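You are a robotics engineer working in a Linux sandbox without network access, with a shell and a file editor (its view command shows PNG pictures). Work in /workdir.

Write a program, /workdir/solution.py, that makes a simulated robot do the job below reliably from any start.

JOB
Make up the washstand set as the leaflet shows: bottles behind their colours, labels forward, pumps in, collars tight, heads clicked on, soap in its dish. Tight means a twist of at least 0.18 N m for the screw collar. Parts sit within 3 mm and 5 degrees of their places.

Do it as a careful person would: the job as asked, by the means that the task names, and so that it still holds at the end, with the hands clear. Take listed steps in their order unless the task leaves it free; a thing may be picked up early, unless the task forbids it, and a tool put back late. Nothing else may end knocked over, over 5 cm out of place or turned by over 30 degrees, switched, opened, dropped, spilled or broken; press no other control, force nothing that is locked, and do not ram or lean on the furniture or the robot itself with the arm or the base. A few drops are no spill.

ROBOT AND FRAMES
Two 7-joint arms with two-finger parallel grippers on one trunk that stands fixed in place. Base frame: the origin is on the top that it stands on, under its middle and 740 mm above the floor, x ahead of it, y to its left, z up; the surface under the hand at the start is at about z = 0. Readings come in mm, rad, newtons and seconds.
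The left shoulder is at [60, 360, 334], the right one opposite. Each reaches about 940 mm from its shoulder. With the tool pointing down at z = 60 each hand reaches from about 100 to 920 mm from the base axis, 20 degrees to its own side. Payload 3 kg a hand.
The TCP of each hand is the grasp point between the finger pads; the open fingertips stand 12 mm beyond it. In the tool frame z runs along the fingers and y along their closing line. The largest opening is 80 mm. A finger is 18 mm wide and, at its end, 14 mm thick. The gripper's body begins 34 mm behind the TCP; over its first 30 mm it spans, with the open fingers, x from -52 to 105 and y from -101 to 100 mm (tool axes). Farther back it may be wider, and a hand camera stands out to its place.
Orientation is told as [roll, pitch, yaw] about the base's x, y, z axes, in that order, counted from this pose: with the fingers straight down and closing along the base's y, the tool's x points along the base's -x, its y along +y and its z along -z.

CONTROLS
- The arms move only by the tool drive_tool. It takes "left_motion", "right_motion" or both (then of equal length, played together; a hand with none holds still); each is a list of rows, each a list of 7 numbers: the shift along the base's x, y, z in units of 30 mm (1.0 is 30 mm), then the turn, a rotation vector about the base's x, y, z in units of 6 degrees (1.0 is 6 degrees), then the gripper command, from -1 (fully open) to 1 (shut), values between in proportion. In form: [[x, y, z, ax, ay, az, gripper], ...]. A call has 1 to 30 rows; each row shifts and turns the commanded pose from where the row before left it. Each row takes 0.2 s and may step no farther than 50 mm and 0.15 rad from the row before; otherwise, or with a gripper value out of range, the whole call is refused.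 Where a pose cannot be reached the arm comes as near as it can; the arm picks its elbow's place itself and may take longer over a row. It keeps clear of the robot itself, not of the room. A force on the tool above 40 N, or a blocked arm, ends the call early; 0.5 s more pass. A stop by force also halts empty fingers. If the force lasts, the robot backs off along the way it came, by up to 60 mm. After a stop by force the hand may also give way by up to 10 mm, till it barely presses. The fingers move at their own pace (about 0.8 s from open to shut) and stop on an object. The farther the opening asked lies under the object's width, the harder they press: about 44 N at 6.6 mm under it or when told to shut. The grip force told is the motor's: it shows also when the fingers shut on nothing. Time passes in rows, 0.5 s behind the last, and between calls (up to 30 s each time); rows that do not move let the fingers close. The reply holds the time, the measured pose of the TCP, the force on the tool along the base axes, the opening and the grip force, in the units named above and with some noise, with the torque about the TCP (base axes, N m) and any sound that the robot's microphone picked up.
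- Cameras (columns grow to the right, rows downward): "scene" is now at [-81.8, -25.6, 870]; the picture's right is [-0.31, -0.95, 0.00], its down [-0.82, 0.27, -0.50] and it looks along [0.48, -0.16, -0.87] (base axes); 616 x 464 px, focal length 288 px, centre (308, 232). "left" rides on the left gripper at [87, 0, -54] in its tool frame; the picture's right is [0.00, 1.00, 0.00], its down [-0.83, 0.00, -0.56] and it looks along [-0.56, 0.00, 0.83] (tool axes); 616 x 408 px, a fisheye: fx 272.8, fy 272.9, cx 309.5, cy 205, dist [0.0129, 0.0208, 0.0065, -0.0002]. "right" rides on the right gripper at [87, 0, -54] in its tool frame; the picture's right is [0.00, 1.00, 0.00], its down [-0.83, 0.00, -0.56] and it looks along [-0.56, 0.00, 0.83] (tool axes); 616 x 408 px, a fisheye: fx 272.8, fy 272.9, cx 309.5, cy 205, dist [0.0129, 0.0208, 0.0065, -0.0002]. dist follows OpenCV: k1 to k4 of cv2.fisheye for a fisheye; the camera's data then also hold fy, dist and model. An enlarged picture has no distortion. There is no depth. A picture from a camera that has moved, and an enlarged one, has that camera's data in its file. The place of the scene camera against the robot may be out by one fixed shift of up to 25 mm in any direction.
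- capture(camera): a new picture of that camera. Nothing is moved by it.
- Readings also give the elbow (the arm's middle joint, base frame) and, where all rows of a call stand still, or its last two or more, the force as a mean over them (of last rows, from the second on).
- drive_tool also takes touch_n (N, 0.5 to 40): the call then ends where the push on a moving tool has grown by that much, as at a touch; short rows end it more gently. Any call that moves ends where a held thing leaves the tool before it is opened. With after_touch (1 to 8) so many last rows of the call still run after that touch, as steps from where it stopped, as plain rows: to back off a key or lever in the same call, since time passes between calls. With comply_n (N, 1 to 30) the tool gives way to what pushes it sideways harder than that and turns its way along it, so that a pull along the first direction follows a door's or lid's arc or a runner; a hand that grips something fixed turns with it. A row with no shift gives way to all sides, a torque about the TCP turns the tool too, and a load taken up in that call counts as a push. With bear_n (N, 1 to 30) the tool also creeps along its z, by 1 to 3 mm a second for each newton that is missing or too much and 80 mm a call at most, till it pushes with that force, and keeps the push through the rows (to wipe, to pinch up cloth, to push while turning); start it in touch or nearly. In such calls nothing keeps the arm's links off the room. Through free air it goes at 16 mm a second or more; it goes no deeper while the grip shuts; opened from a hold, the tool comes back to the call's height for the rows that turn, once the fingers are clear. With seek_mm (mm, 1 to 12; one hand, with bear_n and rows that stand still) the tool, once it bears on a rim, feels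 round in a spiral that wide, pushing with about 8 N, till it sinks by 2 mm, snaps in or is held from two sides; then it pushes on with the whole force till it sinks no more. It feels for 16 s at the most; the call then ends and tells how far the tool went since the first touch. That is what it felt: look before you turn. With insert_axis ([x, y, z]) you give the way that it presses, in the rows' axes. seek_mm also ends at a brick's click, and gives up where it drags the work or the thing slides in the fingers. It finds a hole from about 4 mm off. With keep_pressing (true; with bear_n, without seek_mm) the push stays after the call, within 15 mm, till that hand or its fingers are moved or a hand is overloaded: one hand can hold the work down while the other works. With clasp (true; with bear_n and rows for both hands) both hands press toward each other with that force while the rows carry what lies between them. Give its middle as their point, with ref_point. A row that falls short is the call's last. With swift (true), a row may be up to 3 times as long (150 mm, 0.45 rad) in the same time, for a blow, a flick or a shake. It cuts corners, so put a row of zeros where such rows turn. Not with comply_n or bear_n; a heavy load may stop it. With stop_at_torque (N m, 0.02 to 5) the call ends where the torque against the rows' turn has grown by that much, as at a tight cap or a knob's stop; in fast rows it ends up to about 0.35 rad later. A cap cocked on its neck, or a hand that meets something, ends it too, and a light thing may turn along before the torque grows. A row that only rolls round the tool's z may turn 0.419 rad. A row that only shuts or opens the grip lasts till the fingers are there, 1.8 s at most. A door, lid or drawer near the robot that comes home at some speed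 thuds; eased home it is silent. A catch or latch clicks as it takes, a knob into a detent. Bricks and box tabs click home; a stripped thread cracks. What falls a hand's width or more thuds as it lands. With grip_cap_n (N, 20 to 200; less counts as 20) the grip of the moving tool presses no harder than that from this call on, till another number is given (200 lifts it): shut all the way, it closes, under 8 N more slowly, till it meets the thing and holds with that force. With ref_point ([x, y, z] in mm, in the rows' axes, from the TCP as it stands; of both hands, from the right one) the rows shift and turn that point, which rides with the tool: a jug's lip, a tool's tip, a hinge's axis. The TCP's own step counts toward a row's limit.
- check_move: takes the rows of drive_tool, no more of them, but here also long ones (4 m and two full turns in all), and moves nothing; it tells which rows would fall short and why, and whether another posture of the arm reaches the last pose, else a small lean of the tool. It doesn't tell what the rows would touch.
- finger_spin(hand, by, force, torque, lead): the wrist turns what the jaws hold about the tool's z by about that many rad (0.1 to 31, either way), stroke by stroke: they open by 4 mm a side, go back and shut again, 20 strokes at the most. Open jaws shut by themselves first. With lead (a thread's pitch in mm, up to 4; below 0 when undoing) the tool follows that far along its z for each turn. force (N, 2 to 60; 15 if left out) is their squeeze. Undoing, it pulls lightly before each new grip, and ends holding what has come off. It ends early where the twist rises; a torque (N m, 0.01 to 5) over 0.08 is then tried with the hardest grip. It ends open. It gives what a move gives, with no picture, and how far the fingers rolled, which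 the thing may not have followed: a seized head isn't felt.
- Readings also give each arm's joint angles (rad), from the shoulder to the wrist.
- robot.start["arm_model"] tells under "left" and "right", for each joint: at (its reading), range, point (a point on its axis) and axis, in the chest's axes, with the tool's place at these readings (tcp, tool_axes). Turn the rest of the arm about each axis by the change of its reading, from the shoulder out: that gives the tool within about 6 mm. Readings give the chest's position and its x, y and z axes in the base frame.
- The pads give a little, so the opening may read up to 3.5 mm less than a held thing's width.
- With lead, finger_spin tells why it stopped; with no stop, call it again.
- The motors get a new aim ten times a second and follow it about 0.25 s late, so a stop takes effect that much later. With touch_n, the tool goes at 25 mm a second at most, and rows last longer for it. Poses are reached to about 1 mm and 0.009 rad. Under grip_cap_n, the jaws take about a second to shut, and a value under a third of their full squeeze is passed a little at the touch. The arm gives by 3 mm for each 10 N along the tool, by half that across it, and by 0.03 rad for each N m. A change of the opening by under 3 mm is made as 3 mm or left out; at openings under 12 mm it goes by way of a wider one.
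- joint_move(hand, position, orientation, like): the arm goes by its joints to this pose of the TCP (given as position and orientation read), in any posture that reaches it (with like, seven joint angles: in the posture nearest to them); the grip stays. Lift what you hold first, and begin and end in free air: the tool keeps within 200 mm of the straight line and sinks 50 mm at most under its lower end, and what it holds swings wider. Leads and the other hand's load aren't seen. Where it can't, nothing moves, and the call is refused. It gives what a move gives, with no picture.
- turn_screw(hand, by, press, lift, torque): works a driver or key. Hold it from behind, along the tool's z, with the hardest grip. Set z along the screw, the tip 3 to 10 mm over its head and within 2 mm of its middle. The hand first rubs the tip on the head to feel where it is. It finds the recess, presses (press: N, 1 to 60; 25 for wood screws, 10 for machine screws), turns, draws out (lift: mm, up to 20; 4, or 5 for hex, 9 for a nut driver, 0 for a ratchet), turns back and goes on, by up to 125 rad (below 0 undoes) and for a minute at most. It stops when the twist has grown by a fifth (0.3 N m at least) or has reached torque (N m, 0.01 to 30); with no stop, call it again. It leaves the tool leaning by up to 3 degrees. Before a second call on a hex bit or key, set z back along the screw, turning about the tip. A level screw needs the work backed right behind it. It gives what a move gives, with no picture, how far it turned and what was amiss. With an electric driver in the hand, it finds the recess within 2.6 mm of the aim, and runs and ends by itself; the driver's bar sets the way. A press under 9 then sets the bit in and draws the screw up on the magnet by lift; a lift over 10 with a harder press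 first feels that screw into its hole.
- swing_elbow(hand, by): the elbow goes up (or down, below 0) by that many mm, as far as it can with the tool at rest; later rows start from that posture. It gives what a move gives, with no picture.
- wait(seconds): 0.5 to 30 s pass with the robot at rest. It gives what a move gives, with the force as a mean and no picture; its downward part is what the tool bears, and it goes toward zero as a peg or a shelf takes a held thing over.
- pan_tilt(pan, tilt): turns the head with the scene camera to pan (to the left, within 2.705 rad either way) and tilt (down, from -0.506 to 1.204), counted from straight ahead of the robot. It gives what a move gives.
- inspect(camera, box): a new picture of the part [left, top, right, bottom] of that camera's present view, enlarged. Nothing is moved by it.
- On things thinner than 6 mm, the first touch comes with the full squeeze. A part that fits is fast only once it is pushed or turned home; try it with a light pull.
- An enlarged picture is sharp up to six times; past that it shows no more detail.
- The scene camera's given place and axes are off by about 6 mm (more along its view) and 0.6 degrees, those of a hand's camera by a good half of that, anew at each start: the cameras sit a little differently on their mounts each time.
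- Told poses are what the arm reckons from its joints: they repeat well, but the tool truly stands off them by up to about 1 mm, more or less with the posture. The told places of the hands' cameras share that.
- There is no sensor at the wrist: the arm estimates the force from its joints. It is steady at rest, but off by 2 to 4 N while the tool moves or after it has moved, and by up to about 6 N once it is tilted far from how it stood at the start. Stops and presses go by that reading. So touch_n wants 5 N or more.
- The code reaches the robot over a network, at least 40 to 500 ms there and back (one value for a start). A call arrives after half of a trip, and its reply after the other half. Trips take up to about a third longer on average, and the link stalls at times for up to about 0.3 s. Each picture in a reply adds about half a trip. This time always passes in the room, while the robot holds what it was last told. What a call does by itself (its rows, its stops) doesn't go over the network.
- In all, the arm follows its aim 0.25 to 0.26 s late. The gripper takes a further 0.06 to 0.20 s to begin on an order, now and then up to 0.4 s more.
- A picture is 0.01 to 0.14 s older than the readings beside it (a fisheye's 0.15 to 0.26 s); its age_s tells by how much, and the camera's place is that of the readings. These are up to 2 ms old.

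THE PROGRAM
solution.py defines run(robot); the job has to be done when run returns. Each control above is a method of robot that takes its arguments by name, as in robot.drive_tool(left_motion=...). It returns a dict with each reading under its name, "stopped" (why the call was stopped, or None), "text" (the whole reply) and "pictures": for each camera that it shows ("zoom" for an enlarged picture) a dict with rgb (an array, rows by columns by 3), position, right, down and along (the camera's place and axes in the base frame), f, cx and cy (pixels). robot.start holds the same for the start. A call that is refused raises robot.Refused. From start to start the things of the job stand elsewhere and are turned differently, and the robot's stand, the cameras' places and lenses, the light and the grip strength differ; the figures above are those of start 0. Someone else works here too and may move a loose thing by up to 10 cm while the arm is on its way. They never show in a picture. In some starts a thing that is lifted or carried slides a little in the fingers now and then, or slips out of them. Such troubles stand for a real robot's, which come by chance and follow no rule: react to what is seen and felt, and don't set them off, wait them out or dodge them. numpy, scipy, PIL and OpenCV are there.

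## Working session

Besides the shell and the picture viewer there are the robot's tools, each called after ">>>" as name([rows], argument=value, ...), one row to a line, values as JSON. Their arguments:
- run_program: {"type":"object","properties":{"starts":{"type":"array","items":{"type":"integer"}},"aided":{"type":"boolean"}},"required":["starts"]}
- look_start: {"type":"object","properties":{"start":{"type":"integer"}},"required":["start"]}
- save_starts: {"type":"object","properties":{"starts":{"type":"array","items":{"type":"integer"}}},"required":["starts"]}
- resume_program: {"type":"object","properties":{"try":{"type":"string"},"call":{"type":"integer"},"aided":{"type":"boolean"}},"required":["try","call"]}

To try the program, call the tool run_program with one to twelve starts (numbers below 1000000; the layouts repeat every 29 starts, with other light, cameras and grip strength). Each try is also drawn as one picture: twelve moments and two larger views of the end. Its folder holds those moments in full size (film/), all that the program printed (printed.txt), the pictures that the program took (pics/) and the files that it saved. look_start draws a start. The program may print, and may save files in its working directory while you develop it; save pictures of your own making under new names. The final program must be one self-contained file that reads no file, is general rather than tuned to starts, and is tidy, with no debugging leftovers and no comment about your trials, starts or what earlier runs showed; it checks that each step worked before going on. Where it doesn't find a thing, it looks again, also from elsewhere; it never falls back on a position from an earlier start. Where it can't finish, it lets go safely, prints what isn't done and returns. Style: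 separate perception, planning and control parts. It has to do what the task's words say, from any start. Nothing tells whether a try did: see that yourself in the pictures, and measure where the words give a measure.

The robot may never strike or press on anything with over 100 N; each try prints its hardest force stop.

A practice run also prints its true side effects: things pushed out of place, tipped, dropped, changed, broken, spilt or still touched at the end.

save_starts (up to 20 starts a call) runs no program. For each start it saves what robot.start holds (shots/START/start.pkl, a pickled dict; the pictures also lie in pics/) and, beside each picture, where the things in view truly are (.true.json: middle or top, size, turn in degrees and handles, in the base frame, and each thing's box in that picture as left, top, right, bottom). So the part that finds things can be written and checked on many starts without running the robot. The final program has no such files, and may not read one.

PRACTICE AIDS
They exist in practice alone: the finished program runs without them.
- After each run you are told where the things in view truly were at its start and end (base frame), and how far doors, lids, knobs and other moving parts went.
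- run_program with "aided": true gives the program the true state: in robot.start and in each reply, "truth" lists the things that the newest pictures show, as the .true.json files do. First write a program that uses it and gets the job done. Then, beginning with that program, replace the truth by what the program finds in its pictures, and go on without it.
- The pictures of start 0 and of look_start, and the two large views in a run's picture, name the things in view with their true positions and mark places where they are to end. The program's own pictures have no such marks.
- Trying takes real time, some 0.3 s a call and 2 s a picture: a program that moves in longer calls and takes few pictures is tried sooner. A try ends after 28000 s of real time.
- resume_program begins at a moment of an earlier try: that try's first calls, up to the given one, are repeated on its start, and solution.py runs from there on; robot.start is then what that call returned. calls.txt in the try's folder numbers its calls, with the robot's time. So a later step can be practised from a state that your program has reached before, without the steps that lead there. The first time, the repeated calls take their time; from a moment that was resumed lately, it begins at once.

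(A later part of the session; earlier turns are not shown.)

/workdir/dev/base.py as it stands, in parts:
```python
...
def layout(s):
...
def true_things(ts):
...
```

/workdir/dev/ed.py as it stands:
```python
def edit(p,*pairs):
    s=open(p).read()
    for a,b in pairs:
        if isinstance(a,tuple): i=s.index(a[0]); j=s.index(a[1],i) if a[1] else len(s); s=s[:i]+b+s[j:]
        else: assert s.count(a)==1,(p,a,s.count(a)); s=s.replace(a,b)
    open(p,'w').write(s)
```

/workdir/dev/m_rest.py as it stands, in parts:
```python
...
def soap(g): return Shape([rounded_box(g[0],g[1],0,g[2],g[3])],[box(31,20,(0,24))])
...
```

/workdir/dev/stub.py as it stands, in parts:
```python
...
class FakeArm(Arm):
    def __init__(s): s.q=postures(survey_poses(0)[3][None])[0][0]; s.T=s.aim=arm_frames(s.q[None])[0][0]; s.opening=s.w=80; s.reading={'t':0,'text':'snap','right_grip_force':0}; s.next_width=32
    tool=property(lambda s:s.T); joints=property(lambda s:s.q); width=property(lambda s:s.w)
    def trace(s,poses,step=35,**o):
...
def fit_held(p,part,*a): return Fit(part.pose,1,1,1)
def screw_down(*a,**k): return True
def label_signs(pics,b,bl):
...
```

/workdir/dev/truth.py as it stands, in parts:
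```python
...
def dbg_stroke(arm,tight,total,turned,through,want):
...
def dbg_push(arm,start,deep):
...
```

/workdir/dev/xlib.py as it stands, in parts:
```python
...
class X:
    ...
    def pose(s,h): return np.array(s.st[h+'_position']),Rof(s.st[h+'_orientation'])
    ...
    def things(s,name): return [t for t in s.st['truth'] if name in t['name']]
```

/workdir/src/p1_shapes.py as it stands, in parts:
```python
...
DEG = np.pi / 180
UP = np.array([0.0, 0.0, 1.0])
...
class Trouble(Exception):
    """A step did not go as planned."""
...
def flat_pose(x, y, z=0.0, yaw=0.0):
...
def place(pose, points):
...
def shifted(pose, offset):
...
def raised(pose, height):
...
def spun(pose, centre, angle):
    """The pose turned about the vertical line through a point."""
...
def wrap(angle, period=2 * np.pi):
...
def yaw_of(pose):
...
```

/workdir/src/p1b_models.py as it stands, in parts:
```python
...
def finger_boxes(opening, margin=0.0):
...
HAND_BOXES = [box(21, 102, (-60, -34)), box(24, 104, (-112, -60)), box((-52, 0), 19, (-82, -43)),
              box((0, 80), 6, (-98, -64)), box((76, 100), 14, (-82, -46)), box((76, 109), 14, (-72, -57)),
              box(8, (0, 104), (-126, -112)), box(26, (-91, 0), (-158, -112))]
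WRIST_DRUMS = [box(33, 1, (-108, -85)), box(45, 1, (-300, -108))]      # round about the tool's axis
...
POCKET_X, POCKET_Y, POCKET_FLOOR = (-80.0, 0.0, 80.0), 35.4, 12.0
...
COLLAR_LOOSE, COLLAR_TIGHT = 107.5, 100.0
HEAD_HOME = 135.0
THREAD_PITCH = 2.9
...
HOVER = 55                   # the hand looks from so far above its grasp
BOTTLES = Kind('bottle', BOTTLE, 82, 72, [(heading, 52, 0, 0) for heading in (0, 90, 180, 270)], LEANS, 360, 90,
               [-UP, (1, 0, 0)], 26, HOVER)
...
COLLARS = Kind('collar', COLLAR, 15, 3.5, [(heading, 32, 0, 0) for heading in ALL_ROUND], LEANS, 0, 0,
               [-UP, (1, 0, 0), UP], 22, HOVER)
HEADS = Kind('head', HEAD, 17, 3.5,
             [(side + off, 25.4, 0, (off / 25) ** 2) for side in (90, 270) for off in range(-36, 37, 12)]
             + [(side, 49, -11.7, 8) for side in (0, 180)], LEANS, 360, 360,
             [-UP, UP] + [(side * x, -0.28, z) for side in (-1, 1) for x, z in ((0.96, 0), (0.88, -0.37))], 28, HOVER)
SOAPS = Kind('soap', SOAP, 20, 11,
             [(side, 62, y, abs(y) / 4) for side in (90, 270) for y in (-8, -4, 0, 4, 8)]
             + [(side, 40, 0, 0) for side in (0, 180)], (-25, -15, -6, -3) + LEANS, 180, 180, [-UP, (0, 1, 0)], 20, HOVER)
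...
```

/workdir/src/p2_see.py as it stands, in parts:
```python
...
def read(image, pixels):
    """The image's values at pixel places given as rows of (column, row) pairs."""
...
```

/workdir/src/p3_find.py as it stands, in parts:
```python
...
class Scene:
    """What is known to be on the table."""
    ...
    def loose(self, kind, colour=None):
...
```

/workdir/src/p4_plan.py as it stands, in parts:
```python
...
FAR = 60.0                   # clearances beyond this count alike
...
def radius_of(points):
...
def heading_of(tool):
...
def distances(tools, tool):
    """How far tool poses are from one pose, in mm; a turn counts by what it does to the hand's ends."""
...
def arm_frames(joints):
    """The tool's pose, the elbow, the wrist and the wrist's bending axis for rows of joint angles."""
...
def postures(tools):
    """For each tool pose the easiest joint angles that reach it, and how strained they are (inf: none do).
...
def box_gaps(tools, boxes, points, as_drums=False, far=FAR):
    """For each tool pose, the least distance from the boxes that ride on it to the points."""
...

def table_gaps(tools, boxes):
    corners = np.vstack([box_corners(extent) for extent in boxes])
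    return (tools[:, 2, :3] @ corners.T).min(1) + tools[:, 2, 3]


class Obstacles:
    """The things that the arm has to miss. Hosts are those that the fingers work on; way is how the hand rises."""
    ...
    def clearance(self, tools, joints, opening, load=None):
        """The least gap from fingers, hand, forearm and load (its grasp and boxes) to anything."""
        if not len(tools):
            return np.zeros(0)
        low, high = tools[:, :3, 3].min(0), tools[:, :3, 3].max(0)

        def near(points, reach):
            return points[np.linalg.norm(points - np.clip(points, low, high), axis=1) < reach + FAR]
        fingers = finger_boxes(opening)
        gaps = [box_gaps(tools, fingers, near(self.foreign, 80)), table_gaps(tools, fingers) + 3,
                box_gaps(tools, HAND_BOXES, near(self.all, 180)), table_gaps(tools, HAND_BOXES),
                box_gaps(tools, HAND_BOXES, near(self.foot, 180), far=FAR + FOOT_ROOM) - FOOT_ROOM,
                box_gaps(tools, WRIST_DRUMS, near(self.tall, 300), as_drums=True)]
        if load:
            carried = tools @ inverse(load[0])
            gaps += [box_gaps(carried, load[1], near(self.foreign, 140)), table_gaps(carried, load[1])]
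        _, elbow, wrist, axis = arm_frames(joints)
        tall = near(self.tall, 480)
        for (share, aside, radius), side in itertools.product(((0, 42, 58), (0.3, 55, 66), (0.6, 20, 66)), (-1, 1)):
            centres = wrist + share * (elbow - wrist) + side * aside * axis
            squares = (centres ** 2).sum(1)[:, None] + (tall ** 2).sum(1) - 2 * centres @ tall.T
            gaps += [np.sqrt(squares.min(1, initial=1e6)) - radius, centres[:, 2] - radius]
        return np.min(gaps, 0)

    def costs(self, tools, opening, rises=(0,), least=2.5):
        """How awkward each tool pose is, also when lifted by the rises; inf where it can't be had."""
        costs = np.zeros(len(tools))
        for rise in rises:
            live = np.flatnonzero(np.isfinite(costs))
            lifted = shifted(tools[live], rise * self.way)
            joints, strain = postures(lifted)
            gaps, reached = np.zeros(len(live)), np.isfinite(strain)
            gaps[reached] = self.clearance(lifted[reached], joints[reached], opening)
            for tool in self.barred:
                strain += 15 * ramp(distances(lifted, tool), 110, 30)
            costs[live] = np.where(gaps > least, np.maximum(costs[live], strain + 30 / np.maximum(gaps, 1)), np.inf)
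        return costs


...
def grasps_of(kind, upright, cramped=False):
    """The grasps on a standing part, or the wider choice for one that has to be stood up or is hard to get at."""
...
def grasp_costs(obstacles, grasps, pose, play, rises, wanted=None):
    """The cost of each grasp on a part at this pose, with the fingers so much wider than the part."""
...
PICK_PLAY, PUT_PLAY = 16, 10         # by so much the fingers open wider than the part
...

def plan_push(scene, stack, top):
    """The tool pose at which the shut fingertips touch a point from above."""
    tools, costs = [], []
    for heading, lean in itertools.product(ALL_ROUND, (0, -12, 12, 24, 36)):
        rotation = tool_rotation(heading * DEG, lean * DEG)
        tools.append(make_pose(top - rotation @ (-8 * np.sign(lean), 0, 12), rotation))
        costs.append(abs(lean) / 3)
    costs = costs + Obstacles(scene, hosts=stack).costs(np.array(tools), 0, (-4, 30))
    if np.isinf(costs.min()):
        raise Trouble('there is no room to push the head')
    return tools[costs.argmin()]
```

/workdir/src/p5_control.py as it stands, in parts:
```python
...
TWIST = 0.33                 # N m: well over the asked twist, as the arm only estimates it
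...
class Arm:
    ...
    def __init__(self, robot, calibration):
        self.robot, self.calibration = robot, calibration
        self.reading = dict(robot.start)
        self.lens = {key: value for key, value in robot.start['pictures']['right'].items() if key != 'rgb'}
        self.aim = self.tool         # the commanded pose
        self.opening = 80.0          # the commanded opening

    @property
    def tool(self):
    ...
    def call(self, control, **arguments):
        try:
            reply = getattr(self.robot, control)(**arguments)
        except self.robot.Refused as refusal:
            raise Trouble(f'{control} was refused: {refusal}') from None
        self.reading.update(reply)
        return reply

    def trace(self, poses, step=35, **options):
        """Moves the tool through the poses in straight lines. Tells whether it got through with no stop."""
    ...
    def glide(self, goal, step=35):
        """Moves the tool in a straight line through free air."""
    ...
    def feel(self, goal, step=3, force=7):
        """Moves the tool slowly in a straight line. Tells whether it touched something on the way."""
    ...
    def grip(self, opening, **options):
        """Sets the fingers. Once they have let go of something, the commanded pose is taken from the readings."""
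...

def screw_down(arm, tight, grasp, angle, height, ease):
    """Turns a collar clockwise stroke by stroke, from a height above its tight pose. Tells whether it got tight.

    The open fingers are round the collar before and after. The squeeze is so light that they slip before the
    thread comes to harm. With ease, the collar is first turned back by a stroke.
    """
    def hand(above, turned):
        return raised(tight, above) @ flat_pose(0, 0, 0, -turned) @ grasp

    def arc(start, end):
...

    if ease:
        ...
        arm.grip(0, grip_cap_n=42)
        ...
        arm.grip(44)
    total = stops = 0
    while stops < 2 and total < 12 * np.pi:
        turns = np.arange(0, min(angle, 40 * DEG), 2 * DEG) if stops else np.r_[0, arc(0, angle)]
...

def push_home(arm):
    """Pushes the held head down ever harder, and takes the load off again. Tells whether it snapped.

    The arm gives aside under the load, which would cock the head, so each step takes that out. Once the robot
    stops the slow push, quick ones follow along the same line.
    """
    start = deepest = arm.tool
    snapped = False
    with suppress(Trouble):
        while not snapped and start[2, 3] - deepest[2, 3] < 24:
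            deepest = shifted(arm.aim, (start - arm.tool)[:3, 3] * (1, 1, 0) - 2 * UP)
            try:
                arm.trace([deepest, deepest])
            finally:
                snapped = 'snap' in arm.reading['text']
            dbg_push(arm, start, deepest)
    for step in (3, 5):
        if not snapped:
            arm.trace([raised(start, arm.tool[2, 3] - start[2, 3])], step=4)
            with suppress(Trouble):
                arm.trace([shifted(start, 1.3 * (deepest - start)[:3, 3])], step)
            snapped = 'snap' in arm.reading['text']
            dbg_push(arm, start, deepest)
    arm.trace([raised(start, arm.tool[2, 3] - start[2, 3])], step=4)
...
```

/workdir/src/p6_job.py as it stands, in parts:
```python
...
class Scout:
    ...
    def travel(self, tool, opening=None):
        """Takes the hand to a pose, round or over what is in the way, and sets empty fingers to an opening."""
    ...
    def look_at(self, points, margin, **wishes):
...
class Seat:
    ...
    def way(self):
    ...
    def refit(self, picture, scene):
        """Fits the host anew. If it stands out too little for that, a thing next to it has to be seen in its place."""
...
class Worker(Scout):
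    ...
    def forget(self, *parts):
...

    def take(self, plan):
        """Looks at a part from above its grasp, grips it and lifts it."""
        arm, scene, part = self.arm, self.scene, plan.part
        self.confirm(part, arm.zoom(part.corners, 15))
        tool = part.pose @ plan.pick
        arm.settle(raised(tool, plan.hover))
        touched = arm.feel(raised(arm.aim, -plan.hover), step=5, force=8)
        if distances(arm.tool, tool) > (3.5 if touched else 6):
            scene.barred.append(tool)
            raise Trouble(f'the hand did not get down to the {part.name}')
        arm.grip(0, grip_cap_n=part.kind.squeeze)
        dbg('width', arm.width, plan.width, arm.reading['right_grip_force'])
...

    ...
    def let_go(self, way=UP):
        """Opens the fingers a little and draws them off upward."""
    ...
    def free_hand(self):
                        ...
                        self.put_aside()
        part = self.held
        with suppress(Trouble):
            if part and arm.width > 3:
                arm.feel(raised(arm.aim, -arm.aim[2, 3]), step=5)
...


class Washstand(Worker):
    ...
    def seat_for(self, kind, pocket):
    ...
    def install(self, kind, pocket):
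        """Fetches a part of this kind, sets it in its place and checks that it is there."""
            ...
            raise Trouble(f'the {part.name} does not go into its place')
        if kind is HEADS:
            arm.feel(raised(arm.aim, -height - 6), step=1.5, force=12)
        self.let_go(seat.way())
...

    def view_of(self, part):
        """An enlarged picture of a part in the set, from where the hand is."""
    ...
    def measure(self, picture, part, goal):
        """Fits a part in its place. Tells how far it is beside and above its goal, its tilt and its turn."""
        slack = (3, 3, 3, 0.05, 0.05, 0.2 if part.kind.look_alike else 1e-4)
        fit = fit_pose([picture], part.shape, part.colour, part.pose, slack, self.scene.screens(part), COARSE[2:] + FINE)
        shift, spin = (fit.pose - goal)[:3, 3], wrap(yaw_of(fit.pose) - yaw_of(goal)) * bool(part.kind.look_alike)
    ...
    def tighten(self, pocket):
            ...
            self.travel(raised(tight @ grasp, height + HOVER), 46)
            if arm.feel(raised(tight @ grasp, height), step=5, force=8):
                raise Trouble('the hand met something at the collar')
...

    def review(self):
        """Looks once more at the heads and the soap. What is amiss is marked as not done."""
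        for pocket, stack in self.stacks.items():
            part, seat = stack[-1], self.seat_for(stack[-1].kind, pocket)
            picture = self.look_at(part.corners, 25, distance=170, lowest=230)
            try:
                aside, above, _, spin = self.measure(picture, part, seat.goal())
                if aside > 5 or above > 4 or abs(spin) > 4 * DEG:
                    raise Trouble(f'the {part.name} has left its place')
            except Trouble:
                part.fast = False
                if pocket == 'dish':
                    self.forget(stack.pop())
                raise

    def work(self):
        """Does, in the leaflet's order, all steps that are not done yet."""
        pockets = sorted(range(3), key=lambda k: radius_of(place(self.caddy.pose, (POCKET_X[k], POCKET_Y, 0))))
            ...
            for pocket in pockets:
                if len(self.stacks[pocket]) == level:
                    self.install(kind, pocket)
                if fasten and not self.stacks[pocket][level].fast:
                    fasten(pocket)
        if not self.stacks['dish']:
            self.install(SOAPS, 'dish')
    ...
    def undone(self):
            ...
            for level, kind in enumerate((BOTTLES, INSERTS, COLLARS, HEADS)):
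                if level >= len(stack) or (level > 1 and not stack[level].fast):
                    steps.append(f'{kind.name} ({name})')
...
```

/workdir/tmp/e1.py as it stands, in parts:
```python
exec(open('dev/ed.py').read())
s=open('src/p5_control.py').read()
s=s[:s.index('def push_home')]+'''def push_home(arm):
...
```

```bash
cd /workdir; cat > tmp/e2.py <<'E'
exec(open('dev/ed.py').read())
edit('src/p4_plan.py',
(("        _, elbow, wrist, axis = arm_frames(joints)\n        tall","    def costs(self"),
"""        return np.min(gaps + [forearm_gaps(joints, near(self.tall, 480))], 0)

"""),
("""def table_gaps(tools, boxes):""",
'''def forearm_gaps(joints, points):
    """For each posture, the least distance to the points from the wrist's hub, a drum, and from the forearm."""
    def squares(centres):
        return (centres ** 2).sum(1)[:, None] + (points ** 2).sum(1) - 2 * centres @ points.T
    _, elbow, wrist, axis = arm_frames(joints)
    hub = wrist + 33 * axis
    along = axis @ points.T - (hub * axis).sum(1)[:, None]
    beyond = np.maximum([np.sqrt(abs(squares(hub) - along ** 2)) - 55, abs(along) - 92], 0)
    gaps = [np.hypot(*beyond).min(1, initial=FAR), hub[:, 2] - 55 - 92 * abs(axis[:, 2])]
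    for share, aside in ((0.3, 60), (0.3, -40), (0.6, 20), (0.6, -20)):
        centres = wrist + share * (elbow - wrist) + aside * axis
        gaps += [np.sqrt(squares(centres).min(1, initial=1e6)) - 66, centres[:, 2] - 66]
    return np.min(gaps, 0)


def table_gaps(tools, boxes):'''),
(("\n\ndef plan_push(",None),''),
)
edit('src/p1b_models.py',("(0.88, -0.37))], 28, HOVER)","(0.88, -0.37))], 48, HOVER)"))
edit('src/p5_control.py',
("        self.opening = 80.0          # the commanded opening\n","        self.opening = 80.0          # the commanded opening\n        self.snaps = 0               # so many have been heard\n"),
("        self.reading.update(reply)\n","        self.reading.update(reply)\n        self.snaps += 'snap' in reply['text']\n"),
(("def screw_down(","    def hand("),'''def screw_down(arm, tight, grasp, angle, height, ease):
    """Turns a collar clockwise stroke by stroke, from a height above its tight pose. Tells whether it got tight.

    The open fingers are round the collar before and after. The squeeze is so light that they slip before the
    thread comes to harm. As the twist is only estimated, it has to end several strokes in a row, and that after
    the thread's full length. With ease, the collar is first turned back by a stroke.
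    """
'''),
(("    total = stops = 0\n","def push_home"),'''    thread = 2 * np.pi * (min(height + 1.3, COLLAR_LOOSE - COLLAR_TIGHT - 0.2)) / THREAD_PITCH + ease * angle
    total = stops = 0
    while True:
        turns = np.arange(0, min(angle, 40 * DEG), 2 * DEG) if stops else np.r_[0, arc(0, angle)]
        heights = np.maximum(0, height - THREAD_PITCH * turns / (2 * np.pi))
        arm.grip(0, grip_cap_n=np.interp(total - thread, (2 * np.pi, 5 * np.pi), (27, 42)))
        if not 28 < arm.width < 35:
            raise Missed('the grip missed the collar')
        through = arm.trace([hand(*pair) for pair in zip(heights[1:], turns[1:])], stop_at_torque=TWIST)
        turned = wrap(heading_of(hand(0, 0)) - heading_of(arm.tool))
        height, total = np.interp(turned, turns, heights), total + max(turned, 5 * DEG)
        stops = 0 if through else stops + 1
        dbg_stroke(arm, tight, total, turned, through, hand(height, turned))
        arm.grip(44)
        if stops >= 3 and total > thread:
            return True
        if stops >= 7 or total > thread + 7 * np.pi:
            return False
        arm.trace([hand(height, back) for back in arc(turned, 0)])


'''),
(("def push_home",None),'''def push_home(arm):
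    """Pushes the held head down ever harder till it snaps, and takes the load off again.

    The arm gives aside under the load, which would cock the head, so each step takes that out. If the robot
    stops the slow push, quick ones follow along the same line.
    """
    def ease():
        if not arm.reading['stopped']:
            arm.trace([raised(start, arm.tool[2, 3] - start[2, 3])], step=4)
    start, deepest, snaps = arm.tool, arm.aim, arm.snaps
    with suppress(Trouble):
        while arm.snaps == snaps and start[2, 3] - deepest[2, 3] < 28:
            deepest = shifted(arm.aim, (start - arm.tool)[:3, 3] * (1, 1, 0) - 2 * UP)
            arm.trace([deepest, deepest])
            dbg_push(arm, start, deepest)
    for step in (3, 5):
        if arm.snaps == snaps:
            ease()
            with suppress(Trouble):
                arm.trace([shifted(start, 1.3 * (deepest - start)[:3, 3])], step)
            dbg_push(arm, start, deepest)
    ease()
'''))
E
python3 tmp/e2.py; grep -n "class Trouble" -B3 -A10 src/p1_shapes.py; cat src/p2_see.py
```

```text
23-CORNERS = np.array(list(itertools.product((0, 1), repeat=3)))
24-
25-
26:class Trouble(Exception):
27-    """A step did not go as planned."""
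28-
29-
30-class NoWay(Trouble):
31-    """The arm cannot get to a pose, but has touched nothing."""
32-
33-
34-def turn(axis, angle):
35-    """Rotation matrices about a coordinate axis (0, 1 or 2), one for each angle."""
36-    angle = np.asarray(angle, float)


# ======================================================================================
# Perception
# ======================================================================================

CAMERA_IN_TOOL = make_pose((86.4, 0, -53.9), [[0, -0.8267, -0.5626], [1, 0, 0], [0, -0.5626, 0.8267]])
COARSE = (14, 10, 7, 5, 3.5)     # how far an outline looks for its edges, step by step
FINE = (2.5, 1.6, 1.0, 0.7, 0.7)


def ramp(values, low, high):
    return np.clip((values - low) / (high - low), 0, 1)


# How like a colour a pixel is, from its red/green, blue/green and brightness against the wood's.
COLOURS = {
    'yellow': lambda r, b, v: ramp(-b - r, 0.4, 0.8) * ramp(r, -0.6, -0.4) * ramp(v, -1.3, -0.9),
    'green': lambda r, b, v: ramp(-r - 0.5 * b, 0.35, 0.65) * ramp(r, -0.35, -0.55) * ramp(b, 0.5, 0.3),
    'purple': lambda r, b, v: ramp(b, 0.55, 0.85) * ramp(r, -0.3, -0.15),
    'pink': lambda r, b, v: (ramp(r + 0.55 * b, 0.0, 0.1) * ramp(r, 0.45, 0.3) * ramp(b, 0.06, 0.18)
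                             * ramp(b, 0.75, 0.6) * ramp(v, -0.8, -0.5)),
    'black': lambda r, b, v: ramp(v - 0.9 * np.clip(b, -0.3, 0.45), -0.8, -1.3) * ramp(b, 0.9, 0.7)
                             * ramp(r, -0.7, -0.5),
    'pale': lambda r, b, v: (ramp(b - r, 0.25, 0.5) * ramp(b, 0.8, 0.65) * ramp(r, -0.55, -0.42)
                             * ramp(r, -0.04, -0.12) * ramp(v, -1.0, -0.6)),
    'wood': lambda r, b, v: (ramp(b - r, 0.5, 0.3) * ramp(b, -0.65, -0.45) * ramp(abs(r + 0.4 * b), 0.22, 0.12)
                             * ramp(v, -1.5, -1.1)),
    'black or grey': lambda r, b, v: np.maximum(COLOURS['black'](r, b, v), COLOURS['pale'](r, b, v)),
    'warm pale': lambda r, b, v: (ramp(b - r, 0.12, 0.36) * ramp(b, 0.8, 0.65) * ramp(r, -0.55, -0.42)
                                  * ramp(r, 0.0, -0.07) * ramp(v, -1.0, -0.6)),
    'warm pink': lambda r, b, v: np.maximum(COLOURS['pink'](r, b, v), ramp(r + 0.55 * b, 0.13, 0.24)
                                            * ramp(r, 0.65, 0.52) * ramp(b, 0.5, 0.35) * ramp(v, -1.5, -1.1)),
}
# A sheen turns black parts grey, and light from the table warms the sides of the light ones.
SHADES = {'black': ('black', 'black or grey'), 'pale': ('pale', 'warm pale'), 'pink': ('warm pink',)}


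def tints(rgb):
    logs = np.log(cv2.GaussianBlur(rgb.astype(np.float32), (0, 0), 0.7) + 6)
    return np.dstack([logs[..., 0] - logs[..., 1], logs[..., 2] - logs[..., 1], logs.max(2)])


def read(image, pixels):
    """The image's values at pixel places given as rows of (column, row) pairs."""
    return cv2.remap(image, pixels.astype(np.float32), None, cv2.INTER_LINEAR, borderMode=cv2.BORDER_REPLICATE)


def to_pixels(lens, local):
    """Projects points that are given in the camera's axes."""
    x, y, z = np.moveaxis(local, -1, 0)
    if lens.get('model') == 'fisheye':
        across = np.hypot(x, y) + 1e-9
        angle = np.minimum(np.arctan2(across, z), 1.5)
        gain = angle * np.polyval(np.r_[lens['dist'][::-1], 1], angle ** 2) / across
    else:
        gain = 1 / np.maximum(z, 1.0)
    return np.stack([lens['cx'] - 0.5 + lens['f'] * gain * x,
                     lens['cy'] - 0.5 + lens.get('fy', lens['f']) * gain * y], -1)


def crosses(start, ways, boxes):
    """Which of the lines from a start, each as long as its way, meet any of the boxes."""
    low, high = ((boxes[:, side, None] - start) / ways for side in (0, 1))
    enter, leave = np.minimum(low, high).max(2), np.maximum(low, high).min(2)
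    return ((enter < leave) & (enter < 1) & (leave > 0)).any(0)


def blocked(eye, points, blockers):
    """Which of the points lie behind or inside any of the (pose, boxes) pairs, seen from the eye."""
    hidden = np.zeros(len(points), bool)
    for pose, boxes in blockers:
        back, boxes = inverse(pose), np.array(boxes)
        start = place(back, eye)
        ways = place(back, points) - start
        ways[abs(ways) < 1e-9] = 1e-9
        near = crosses(start, ways, np.array([[boxes[:, 0].min(0), boxes[:, 1].max(0)]]))
        hidden[near] |= crosses(start, ways[near], boxes)
    return hidden


@dataclass
class Calibration:
    """What is learnt about the hand camera at the start."""
    mount: np.ndarray = field(default_factory=lambda: np.eye(4))   # its true pose against the told one
    wood: np.ndarray = None                                        # the table's tints


class Picture:
    """A picture of the hand camera, with the hand as it stood."""

    def __init__(self, data, calibration, hand):
        self.rgb, self.calibration, self.hand = data['rgb'], calibration, hand
        self.lens = {key: value for key, value in data.items() if key != 'rgb'}
        left, _, right = np.linalg.svd(np.stack([data['right'], data['down'], data['along']], 1))
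        self.told = make_pose(data['position'], left @ right)
        self.maps = {}

    @property
    def camera(self):
        return self.told @ self.calibration.mount

    @property
    def eye(self):
        return self.camera[:3, 3]

    def project(self, points):
        camera = self.camera
        return to_pixels(self.lens, (points - camera[:3, 3]) @ camera[:3, :3])

    def shows(self, points, blockers=()):
        pixels = self.project(points)
        inside = ((pixels > 4) & (pixels < np.array(self.rgb.shape[1::-1]) - 5)).all(1)
        inside &= unit(points - self.eye) @ self.camera[:3, 2] > 0.5
        inside[inside] = ~blocked(self.eye, points[inside], [self.hand, *blockers])
        return inside

    def map(self, name):
        """The smoothed picture ('rgb'), or how like a colour each pixel is."""
        if name not in self.maps:
            if name == 'rgb':
                self.maps[name] = cv2.GaussianBlur(self.rgb.astype(np.float32), (0, 0), 0.8)
            else:
                against_wood = np.moveaxis(tints(self.rgb) - self.calibration.wood, 2, 0)
                self.maps[name] = COLOURS[name](*against_wood).astype(np.float32)
        return self.maps[name]

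    def likeness(self, colour, points):
        return read(self.map(colour), self.project(points)[None])[0]


def spread_along(edges, lengths, step):
    """Evenly spaced points on the edges, and the edge that each lies on."""
    ends = np.cumsum(lengths)
    marks = np.arange(step / 2, ends[-1], step)
    index = np.searchsorted(ends, marks)
    share = ((ends[index] - marks) / lengths[index])[:, None]
    return edges[index, 0] * share + edges[index, 1] * (1 - share), index


def outline(picture, shape, pose, count=180):
    """Points of the shape's outline and creases: places, outward normals in the picture, which are outline."""
    pieces = [place(pose, piece) for piece in shape.pieces]
    mask = np.zeros(picture.rgb.shape[:2], np.uint8)
    edges = []
    for piece in pieces:
        pixels = np.clip(picture.project(piece), -1e4, 1e4).astype(np.float32)
        hull = cv2.convexHull(pixels, clockwise=False, returnPoints=False)[:, 0]
        cv2.fillConvexPoly(mask, np.round(pixels[hull] * 16).astype(np.int32), 1, shift=4)
        edges.append(loop(piece[hull]))
    outer_count = sum(map(len, edges))
    edges = np.vstack(edges + [place(pose, shape.creases)])
    along = np.diff(picture.project(edges), axis=1)[:, 0]
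    lengths = np.linalg.norm(along, axis=1)
    shares = lengths + 0.5 * lengths.mean()      # so that tight bends, with their short edges, get their due
    points, index = spread_along(edges, shares, shares.sum() / count)
    normals, outer = unit(along[index])[:, ::-1] * (1, -1), index < outer_count
    covered = read(mask, (picture.project(points) + 2.5 * normals)[None])[0] > 0
    body = pose, [extent + [[0.4], [-0.4]] for extent in shape.boxes]
    keep = ~np.where(outer, covered, blocked(picture.eye, points, [body]))
    return points[keep], normals[keep], outer[keep]


def slid_onto(picture, shape, colour, pose, reach):
    """Slides a pose on the level to where its outline best bounds the colour. Tells how well, and that pose."""
    points, normals, outer = outline(picture, shape, pose, 80)
    points, normals = points[outer], normals[outer]
    shifts = sheet((-reach, -reach, 0), np.array((2 * reach, 0, 0)), np.array((0, 2 * reach, 0)), (3, 3))
    pixels = picture.project(points + shifts[:, None])
    gap = 2.8 * picture.lens['f'] / np.linalg.norm(place(pose, shape.middle) - picture.eye) * normals
    contrasts = np.mean([read(picture.map(shade), pixels - gap) - read(picture.map(shade), pixels + gap)
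                         for shade in SHADES.get(colour, [colour])], (0, 2))
    return contrasts.max(), shifted(pose, shifts[contrasts.argmax()])


@dataclass
class Edges:
    """Edges found next to a shape's outline in one picture."""
    points: np.ndarray       # on the shape
    slopes: np.ndarray       # mm that the outline moves outward for a mm that a point moves
    offsets: np.ndarray      # mm from the outline out to the edge
    strengths: np.ndarray
    contrasts: np.ndarray    # the thing's colour inside the outline less that outside; nan at creases
    pixel: float             # mm for a pixel
    total: int               # outline points, the hidden ones too


def find_edges(picture, shape, colour, pose, reach, blockers):
    points, normals, outer = outline(picture, shape, pose)
    total = len(points)
    shown = picture.shows(points, blockers)
    if shown.sum() < 8:
        return None
    points, normals, outer = points[shown], normals[shown], outer[shown]
    pixels = picture.project(points)
    slopes = np.stack([((picture.project(points + 0.1 * axis) - pixels) * normals).sum(1) / 0.1
                       for axis in np.eye(3)], 1)
    scales = np.linalg.norm(slopes, axis=1)
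    steps = np.maximum(reach * scales, 2.5) / 10
    line = pixels[:, None] + normals[:, None] * (steps[:, None] * np.arange(-15, 16))[..., None]

    shades = [picture.map(shade) for shade in SHADES.get(colour, [colour])]
    rgb = read(picture.map('rgb'), line)
    change = np.linalg.norm(rgb[:, 6:27] - rgb[:, 4:25], axis=2) / np.minimum(2 * steps, 2.5)[:, None]
    sums = np.cumsum([read(shade, line) for shade in shades], 2)
    fall = (sums[..., 4:25] - sums[..., 0:21] - sums[..., 9:30] + sums[..., 5:26]).max(0) / 4
    belief = np.where(outer[:, None], 0.08 + np.maximum(fall, 0), 0.5)
    softened = change / (change + 0.25 * rgb[:, 5:26].mean(2) + 8)
    best = (softened * belief * np.exp(-0.5 * (np.arange(-10, 11) / 8) ** 2))[:, 1:-1].argmax(1) + 1
    rows = np.arange(len(points))
    for _ in range(3):
        best = np.clip(best + change[rows[:, None], best[:, None] + (-1, 0, 1)].argmax(1) - 1, 1, 19)
    before, peak, after = (change[rows, best + side] for side in (-1, 0, 1))
    between = np.clip(0.5 * (after - before) / np.maximum(2 * peak - before - after, 1e-6), -1, 1)
    strengths = ramp(softened[rows, best], 0.04, 0.2) * ramp(belief[rows, best], -0.1, 0.4)

    gap = np.maximum(1.2 * scales, 2)[:, None] * normals
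    contrasts = np.max([np.subtract(*read(shade, np.stack([pixels - gap, pixels + gap]))) for shade in shades], 0)
    return Edges(points, slopes / scales[:, None], (best + between - 10) * steps / scales, strengths,
                 np.where(outer, contrasts, np.nan), 1 / np.median(scales), total)


@dataclass
class Fit:
    pose: np.ndarray
    seen: float = 0.0        # share of the outline that is in view
    contrast: float = 0.0    # how much the thing's colour ends at the outline
    sharp: float = 0.0       # share of the outline in view with an edge right on it

    @property
    def score(self):
        return (self.contrast + self.sharp) / 2 * min(1.0, self.seen / 0.25)


def fit_pose(pictures, shape, colour, pose, slack, blockers=(), reaches=COARSE + FINE,
             axes=np.eye(3), pivot=None, mount_slack=None):
    """Moves the shape from a first pose till its outline lies on the pictures' edges.

    slack tells how far the pose may be out, along and about the given axes through the pivot (a point
    of the shape, its middle if left out). With mount_slack the camera's mount is corrected in the same go.
    """
    first, calibration, pivot = pose, pictures[0].calibration, shape.middle if pivot is None else pivot
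    firmness = 1 / np.r_[slack, np.full(6, 1e-6) if mount_slack is None else mount_slack] ** 2
    found = []
    for reach in reaches:
        centre = place(pose, pivot)
        found = [(picture, find_edges(picture, shape, colour, pose, reach, blockers)) for picture in pictures]
        found = [(picture, edges) for picture, edges in found if edges]
        if not found:
            return Fit(pose)
        rates = np.vstack([np.hstack([
            edges.slopes @ axes, np.cross(edges.points - centre, edges.slopes) @ axes,
            -edges.slopes @ picture.camera[:3, :3],
            -np.cross(edges.points - picture.eye, edges.slopes) @ picture.camera[:3, :3]])
            for picture, edges in found])
        offsets = np.concatenate([edges.offsets for _, edges in found])
        noise = np.concatenate([np.full(len(edges.points), max(0.15, 0.6 * edges.pixel, reach / 5))
                                for _, edges in found])
        trust = np.concatenate([edges.strengths * 30 / edges.total for _, edges in found]) / noise ** 2
        drift = np.r_[(centre - place(first, pivot)) @ axes,
                      rotation_vector(pose[:3, :3] @ first[:3, :3].T) @ axes,
                      calibration.mount[:3, 3], rotation_vector(calibration.mount[:3, :3])]
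        drift[6:] *= mount_slack is not None
        step = np.zeros(12)
        for width in (4, 2, 1.5, 1.5):
            weights = trust / (1 + ((offsets - rates @ step) / (width * noise)) ** 2) ** 2
            step = np.linalg.solve((rates.T * weights) @ rates + np.diag(firmness),
                                   rates.T @ (weights * offsets) - firmness * drift)
        move = make_pose(centre + axes @ step[:3], from_rotation_vector(axes @ step[3:6]))
        pose = move @ shifted(pose, -centre)
        if mount_slack is not None:
            calibration.mount = calibration.mount @ make_pose(step[6:9], from_rotation_vector(step[9:]))
    sharp = np.concatenate([(abs(e.offsets) < max(0.45, 1.2 * e.pixel)) & (e.strengths > 0.15) for _, e in found])
    contrasts = np.concatenate([edges.contrasts for _, edges in found])
    contrasts = contrasts[~np.isnan(contrasts)] if shape.pieces else sharp
    seen = max(len(edges.points) / edges.total for _, edges in found)
    return Fit(pose, seen, contrasts.mean() if len(contrasts) else 0.0, sharp.mean())
```

```bash
cd /workdir; cat > tmp/e3.py <<'E'
exec(open('dev/ed.py').read())
edit('src/p1_shapes.py',('''    """The arm cannot get to a pose, but has touched nothing."""
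''','''    """The arm cannot get to a pose, but has touched nothing."""


class Gone(Trouble):
    """The fingers have found a part missing from the set."""
'''))
edit('src/p5_control.py',
(('    """Turns a collar clockwise',"    def hand("),'''    """Turns a collar clockwise stroke by stroke, from a height above its tight pose.

    The open fingers are round the collar before and after. The squeeze is so light that they slip before the
    thread comes to harm. With ease, the collar is first turned back by a stroke. Tells whether the twist, which
    is only estimated, has ended several strokes in a row, and whether the thread's whole length was turned.
    """
'''),
("""        if not 28 < arm.width < 35:
            raise Missed('the grip missed the collar')
""","""        if not 28 < arm.width < 35:
            raise (Gone if arm.width < 26 else Trouble)('the grip missed the collar')
"""),
("""        if stops >= 3 and total > thread:
            return True
        if stops >= 7 or total > thread + 7 * np.pi:
            return False
""","""        if stops >= (3 if total > thread else 7) or total > thread + 7 * np.pi:
            return stops >= 3, total > thread
"""))
edit('src/p6_job.py',
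("""        touched = arm.feel(raised(arm.aim, -plan.hover), step=5, force=8)
        if distances(arm.tool, tool) > (3.5 if touched else 6):
            scene.barred.append(tool)
            raise Trouble(f'the hand did not get down to the {part.name}')
""","""        self.descend(raised(arm.aim, -plan.hover), part)
"""),
("        arm, scene, part = self.arm, self.scene, plan.part\n","        arm, part = self.arm, plan.part\n"),
("    def take(self, plan):",'''    def descend(self, tool, part):
        """Lowers the open fingers round a part. A pose that they don't get to is shunned from then on."""
        with suppress(Trouble):
            touched = self.arm.feel(tool, step=5, force=8)
            if distances(self.arm.tool, tool) < (4 if touched else 6):
                return
        self.scene.barred.append(tool)
        raise Trouble(f'the hand did not get down to the {part.name}')

    def take(self, plan):'''),
("        part = self.held\n        for _ in range(2):\n            self.aim_load","        part, snaps = self.held, arm.snaps\n        for _ in range(2):\n            self.aim_load"),
(("        if kind is HEADS:\n            arm.feel","    def view_of"),'''        if kind is HEADS and arm.snaps == snaps:
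            push_home(arm)
        self.let_go(seat.way())
        part.fast = kind is HEADS and arm.snaps > snaps
        part.pose = raised(seat.goal(), 4 * (kind is HEADS and not part.fast))
        if not part.fast:
            self.check_seat(part, seat)
        part.seated = True
        self.stacks[pocket].append(part)
        if part.fast:
            self.measure(self.view_of(part), part, seat.goal())

    def check_seat(self, part, seat):
        picture = self.view_of(part)
        if part.kind is SOAPS:
            seat.refit(picture, self.scene)
        aside, above, *angles = self.measure(picture, part, seat.goal())
        if (aside > (2.2 if part.kind is SOAPS else 4) or above > seat.catch
                or max(np.abs(angles)) > (3.5 if part.kind in (SOAPS, BOTTLES) else 15) * DEG):
            raise Trouble(f'the {part.name} does not sit well in its place')

'''),
("        slack = (3, 3, 3, 0.05, 0.05, 0.2 if part.kind.look_alike else 1e-4)\n","        height, tilt = (0.5, 0.02) if part.fast else (3, 0.05)\n        slack = (3, 3, height, tilt, tilt, 0.2 if part.kind.look_alike else 1e-4)\n"),
(("            if arm.feel(raised(tight @ grasp, height)","    def review"),'''            self.descend(raised(tight @ grasp, height), collar)
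            twisted, whole_way = screw_down(arm, tight, grasp, angle, height, ease=attempt > 0)
            arm.glide(raised(arm.aim, HOVER), step=10)
            collar.pose = raised(tight, 1.5)
            _, above, tilt, _ = self.measure(self.view_of(collar), collar, tight)
            if twisted and above < (2.6 if whole_way else 1.2) and tilt < 6 * DEG:
                collar.fast = True
                return
        raise Trouble('the collar does not get tight')

    def click(self, pocket):
        """Grips a head on its pump again, turns its spout to the front and pushes it home if it isn't yet."""
        arm, stack = self.arm, self.stacks[pocket]
        head, snaps = stack[3], arm.snaps
        start, goal = (flat_pose(*head.pose[:3, 3], yaw_of(thing.pose)) for thing in (head, self.caddy))
        grasp, width = plan_regrip(self.scene, stack, start, goal)
        self.travel(raised(start @ grasp, HOVER), min(80, width + PICK_PLAY))
        self.descend(start @ grasp, head)
        arm.grip(0, grip_cap_n=HEADS.squeeze)
        if arm.width < 12:
            raise Gone('the grip missed the head')
        angles = np.linspace(0, wrap(yaw_of(goal) - yaw_of(start)), 8)[1:]
        arm.trace([spun(start @ grasp, start[:3, 3], angle) for angle in angles])
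        if not head.fast:
            push_home(arm)
        self.let_go()
        head.fast |= arm.snaps > snaps
        goal[2, 3] = POCKET_FLOOR + HEAD_HOME
        head.pose = raised(goal, 4 * (not head.fast))
        head.fast |= self.measure(self.view_of(head), head, goal)[1] < 1
        if not self.is_done(head):
            raise Trouble('the spout does not point to the front' if head.fast else 'the head does not click on')

    def is_done(self, part):
        """Whether a part in the set needs no more work."""
        if part.kind is HEADS and abs(wrap(yaw_of(part.pose) - yaw_of(self.caddy.pose))) > 3 * DEG:
            return False
        return part.fast or part.kind not in (COLLARS, HEADS)

'''),
(("    def review","    def work"),'''    def review(self):
        """Looks once more at the heads and the soap. A soap that is amiss is forgotten, to be found anew."""
        for pocket, stack in self.stacks.items():
            part = stack[-1]
            picture = self.look_at(part.corners, 25, distance=170, lowest=230)
            if pocket == 'dish':
                try:
                    self.check_seat(part, self.seat_for(SOAPS, pocket), picture)
                except Trouble:
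                    self.forget(stack.pop())
                    raise
            else:
                self.measure(picture, part, part.pose)
                if not self.is_done(part):
                    raise Trouble('a spout does not point to the front')

'''),
("    def check_seat(self, part, seat):\n        picture = self.view_of(part)\n",'    def check_seat(self, part, seat, picture):\n        """Makes sure that a part sits squarely in its place."""\n'),
("            self.check_seat(part, seat)\n","            self.check_seat(part, seat, self.view_of(part))\n"),
("""                if len(self.stacks[pocket]) == level:
                    self.install(kind, pocket)
                if fasten and not self.stacks[pocket][level].fast:
                    fasten(pocket)
""","""                stack = self.stacks[pocket]
                if len(stack) == level:
                    self.install(kind, pocket)
                try:
                    if not self.is_done(stack[level]):
                        fasten(pocket)
                except Gone:
                    self.forget(stack.pop())
                    raise
"""),
("(level > 1 and not stack[level].fast)","not self.is_done(stack[level])"),
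)
open('src/p4_plan.py','a').write('''

def plan_regrip(scene, stack, start, goal):
    """The grasp, and its width, with which a head on its pump can be turned from one pose to another."""
    grasps, obstacles = grasps_of(HEADS, True), Obstacles(scene, hosts=stack)
    costs = grasps.costs + sum(grasp_costs(obstacles, grasps, pose, PICK_PLAY, (0, HOVER)) for pose in (start, goal))
    if np.isinf(costs.min()):
        raise Trouble('there is no room to grip the head on its pump')
    return grasps.poses[costs.argmin()], grasps.widths[costs.argmin()]
''')
edit('dev/stub.py',("def screw_down(*a,**k): return True","def screw_down(*a,**k): return True,True\ndef push_home(arm): arm.snaps+=1"),("s.next_width=32\n","s.next_width=32; s.snaps=0\n"))
E
python3 tmp/e3.py; tail -32 src/p4_plan.py | head -24; python3 dev/build.py dev/truth.py; cat dev/par.sh; time dev/par.sh dev/stub.py
```

```text
        costs[index] += blocked(place(pose, CAMERA_IN_TOOL[:3, 3]), points, screens).mean()
    costs[1:][np.isinf(strain[1:]) | (gaps[1:] < min(8, gaps[0] - 0.5))] = np.inf
    return tools[costs.argmin()]


def plan_strokes(scene, stack, collar):
    """The tool in the collar's frame at the start of a clockwise stroke, and the angle free for the stroke."""
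    grasps, obstacles = grasps_of(COLLARS, True), Obstacles(scene, hosts=stack)
    grasps.poses = raised(grasps.poses, 1.5)
    tight = flat_pose(*collar.pose[:2, 3], POCKET_FLOOR + COLLAR_TIGHT)
    costs = grasp_costs(obstacles, grasps, tight, 12, (0, HOVER)) + grasps.costs
    wrists = postures(tight @ grasps.poses)[0][:, 6]
    best = (np.inf, None, 0)
    for family in set(grasps.families):
        members = np.flatnonzero(grasps.families == family)
        for first, steps in itertools.product(range(len(members)), (2, 3, 4, 6, 8)):
            span = members[(first - np.arange(steps + 1)) % len(members)]
            cost = costs[span].max() + 30 / steps
            if cost < best[0] and (abs(np.diff(wrists[span])) < 0.7).all():
                best = (cost, grasps.poses[span[0]], steps * 2 * np.pi / len(members))
    if best[1] is None:
        raise Trouble('there is no room to turn the collar')
    return best[1:]

2303 lines
#!/bin/bash
# par.sh script [args split in two halves]
export OMP_NUM_THREADS=1 OPENBLAS_NUM_THREADS=1; f=$1; shift; a=("$@"); [ ${#a[@]} -eq 0 ] && a=($(seq 0 19)); n=$(( (${#a[@]}+1)/2 ))
python3 $f "${a[@]:0:n}" > tmp/o1 2>&1 & python3 $f "${a[@]:n}" > tmp/o2 2>&1; wait; cat tmp/o1 tmp/o2
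0 39s 210 soap c21 l20 D; aside soap [264. -40.   0.] 0
1 35s 200 out6/1s; out8/1s
2 39s 207 out8/1s; out12/1s; out12/1s; out7/1s; rrt 0s
3 39s 66 yellow bottle c17 l10 ; green bottle c18 l10 ; out15/1s; out9/1s; out16/1s; out14/1s; out14/1s; out6/1s; rrt 0s; out7/1s; out13/1s; out11/1s; out5/1s
4 35s 168 green bottle c21 l20 D; out9/1s; out5/1s; aside green bottle [376. -40.   0.] 0; out11/1s; out10/1s; out10/1s; out4/1s
5 95s 177 out9/0s; out10/0s; rrt FAIL 7s; out10/0s; out6/1s; rrt FAIL 7s; out9/0s; out6/1s; rrt FAIL 7s; out10/0s; out3/1s; rrt FAIL 8s; out9/0s; out3/1s; rrt FAIL 9s; TROUBLE the arm gets to no place to look from; out10/1s; out8/1s; rrt FAIL 8s; out9/0s; out8/1s; rrt 3s; green bottle c22 l34 D; aside green bottle [232. -40.   0.] 0; out5/1s; out13/1s; out13/1s; out6/1s
6 130s 158 out8/1s; out7/1s; rrt 0s; out7/1s; out9/1s; rrt FAIL 7s; out7/0s; out9/1s; rrt 1s; out8/1s; out10/0s; rrt FAIL 8s; out8/1s; out10/0s; rrt FAIL 10s; out8/1s; out7/0s; rrt FAIL 9s; out8/1s; out7/0s; rrt FAIL 10s; label purple bottle False 2; out15/1s; out11/1s; out8/1s; out6/0s; rrt FAIL 9s; out8/1s; out6/0s; rrt FAIL 10s; out4/1s; out8/1s; out8/1s; out8/1s; out3/2s; out8/1s; out8/1s; out14/1s
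7 84s 122 out6/1s; out5/1s; rrt FAIL 9s; out6/1s; out5/1s; rrt FAIL 9s; out6/1s; out10/1s; rrt FAIL 9s; out6/1s; out10/1s; rrt FAIL 10s; label green bottle False 2; out6/1s; out10/1s; out10/1s; out8/1s; rrt 0s; out8/1s; out8/1s
8 39s 170 out10/1s; out7/1s; rrt 0s; out7/0s; out11/1s; soap c16 l3 
9 35s 73 soap c14 l3 ; out3/1s; out18/1s; out16/2s; out6/1s
10 43s 161 out6/1s; out17/1s; out17/1s; out3/1s; out3/1s; out11/1s; out11/1s; out7/2s
11 127s 281 out5/1s; out8/1s; rrt FAIL 9s; out5/1s; out8/1s; rrt FAIL 10s; out5/1s; out13/1s; rrt FAIL 9s; out5/1s; out13/1s; rrt FAIL 9s; label green bottle False 2; out5/1s; out6/0s; rrt FAIL 9s; out5/1s; out6/0s; rrt FAIL 10s; out5/1s; out10/0s; rrt FAIL 9s; out5/1s; out10/0s; rrt FAIL 9s; green bottle c24 l10 D; out5/1s; out12/1s; out7/1s; out7/1s; aside green bottle [232. -40.   0.] 0; out3/1s; out11/1s; out11/1s; out9/2s
12 11s 277 TROUBLE a part cannot be gripped where it is; TROUBLE a part cannot be gripped where it is; TROUBLE a part cannot be gripped where it is; TROUBLE a part cannot be gripped where it is; UNDONE
13 37s 62 out3/1s; out11/1s; out11/1s; out9/0s; collar c21 l20 ; out14/1s; out16/1s; out16/1s; out4/1s; soap c17 l3 ; out6/1s; out15/1s; out15/2s; out7/1s
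14 34s 177 out6/1s; out13/1s; out12/1s; out6/1s
15 44s 101 out4/1s; out13/1s; out12/1s; out5/1s; collar c15 l48 ; out3/1s; out9/1s; out9/1s; out8/1s; out6/1s; out18/1s; soap c18 l15 ; out6/1s; out14/1s; out12/1s; out10/1s; out10/1s; out6/1s
16 38s 238 out4/1s; out8/1s; out8/1s; out4/1s
17 43s 198 out5/2s; out15/1s; out6/1s; out9/1s; out9/1s; out3/1s; out9/1s; out8/1s; out8/1s; out8/1s
18 114s 198 out8/1s; out9/1s; out9/1s; out8/1s; out4/1s; out13/1s; rrt FAIL 9s; out4/1s; out13/0s; rrt FAIL 10s; out4/1s; out7/1s; rrt FAIL 9s; out4/1s; out7/1s; rrt FAIL 9s; label green bottle False 2; out4/1s; out16/0s; rrt FAIL 10s; out4/1s; out16/1s; rrt FAIL 9s; out4/1s; out9/1s; out8/2s; out19/1s; out18/1s; out3/1s
19 37s 124 out8/1s; out8/1s; rrt 0s; out8/1s; out8/1s
real	9m29.809s
user	17m28.548s
sys	0m10.672s
```

```bash
cd /workdir; V=1 python3 dev/stub.py 12 2>&1 | cut -c1-160 | head -20; sed -n 22,31p runs/021_start12/dbg.txt | cut -c1-200; cat > tmp/a4.py <<'E'
exec(open('dev/base.py').read())
sc=Scene(); sc.things=true_things(layout(12)); sc.foot=sc.things[-2]
part=min(sc.loose(COLLARS),key=lambda t:radius_of(t.middle)); print(part.middle)
g=grasps_of(COLLARS,True,True); ob=Obstacles(sc,hosts=[part]); tools=part.pose@g.poses
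q,st=postures(tools); ok=np.isfinite(st); q2,st2=postures(raised(tools,10)); ok&=np.isfinite(st2)
for T,j,s in zip(tools[ok],q[ok],st[ok]):
    f=finger_boxes(48); gaps=[box_gaps(T[None],f,ob.foreign),box_gaps(T[None],HAND_BOXES,ob.all),table_gaps(T[None],HAND_BOXES),box_gaps(T[None],HAND_BOXES,ob.foot)-26,box_gaps(T[None],WRIST_DRUMS,ob.tall,as_drums=True),forearm_gaps(j[None],ob.tall)]
    if min(gaps[:5])[0]>0: print(round(heading_of(T)/DEG),round(np.degrees(np.arccos(-T[2,2]))),round(s,1),np.ravel(gaps),arm_frames(j[None])[2])
E
python3 tmp/a4.py
```

```text
label [nan  1. nan nan] 1
label [nan nan  0. nan] None
label [ 0.  1.  0. nan] 1
label [nan nan nan nan] None
label [ 1.  0. nan nan] 0
Mishap: a part cannot be gripped where it is.
TROUBLE a part cannot be gripped where it is
Mishap: a part cannot be gripped where it is.
TROUBLE a part cannot be gripped where it is
Mishap: a part cannot be gripped where it is.
TROUBLE a part cannot be gripped where it is
Mishap: a part cannot be gripped where it is.
TROUBLE a part cannot be gripped where it is
Not done: bottle (green), pump (green), collar (green), head (green), bottle (purple), pump (purple), collar (purple), head (purple), bottle (yellow), pump (yel
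12 13s 277 TROUBLE a part cannot be gripped where it is; TROUBLE a part cannot be gripped where it is; TROUBLE a part cannot be gripped where it is; TROUBLE a p
[63] spot black 0.36 [  64. -604.   17.] [array([  60., -604.,   17.])] collar 0.82 0.95 1.0 0
[63] scene: leaflet [  1.9  -0.5 -18. ] yaw -0.3; caddy [0.3 0.6 0. ] yaw 0.1; stand [-0.6 -1.   0. ] yaw 0.2; pump [-0.4 -1.3 -0.5]; pump [-0.6 -1.  -0.5]; pump [-0.9 -0.7 -0.3]; yellow bottle [ 1.  
[63] == collar cost 48.2 lean 28 t 117.1 DETOUR CRAMPED
[66] take collar score 0.75 sharp 0.92 seen 1.0 moved 1.3 |err [0.3 0.9 0.3] tilt 0.0/0
[74] take collar score 0.73 sharp 0.95 seen 1.0 moved 2.2 |err [-1.5  1.5 -0.7] tilt 0.1/0
[78] width 31.5 32 19.5
[83] REFUSED joint_move it found no way there; nothing moved
[91] held collar score 0.89 sharp 1.0 seen 0.81 slip [0.54 0.39 0.32] 0.5 |err [-1.  -1.   0.4] tilt 0.1/0
[92] aside collar [ 168. -136.    0.] 0
[96] == yellow bottle cost 8.4 lean 30 t 181.6  
[ 173.  -395.     9.2]
150 28 8.8 [17.32  6.27 15.76  0.76 60.   57.86] [[ 293.6  -524.55  171.49]]
165 28 8.1 [11.98  4.54 12.22  1.59 60.    0.  ] [[ 342.6  -375.    172.59]]
165 28 8.7 [11.98  6.58 15.76  3.35 60.   38.45] [[ 313.95 -496.11  175.16]]
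```

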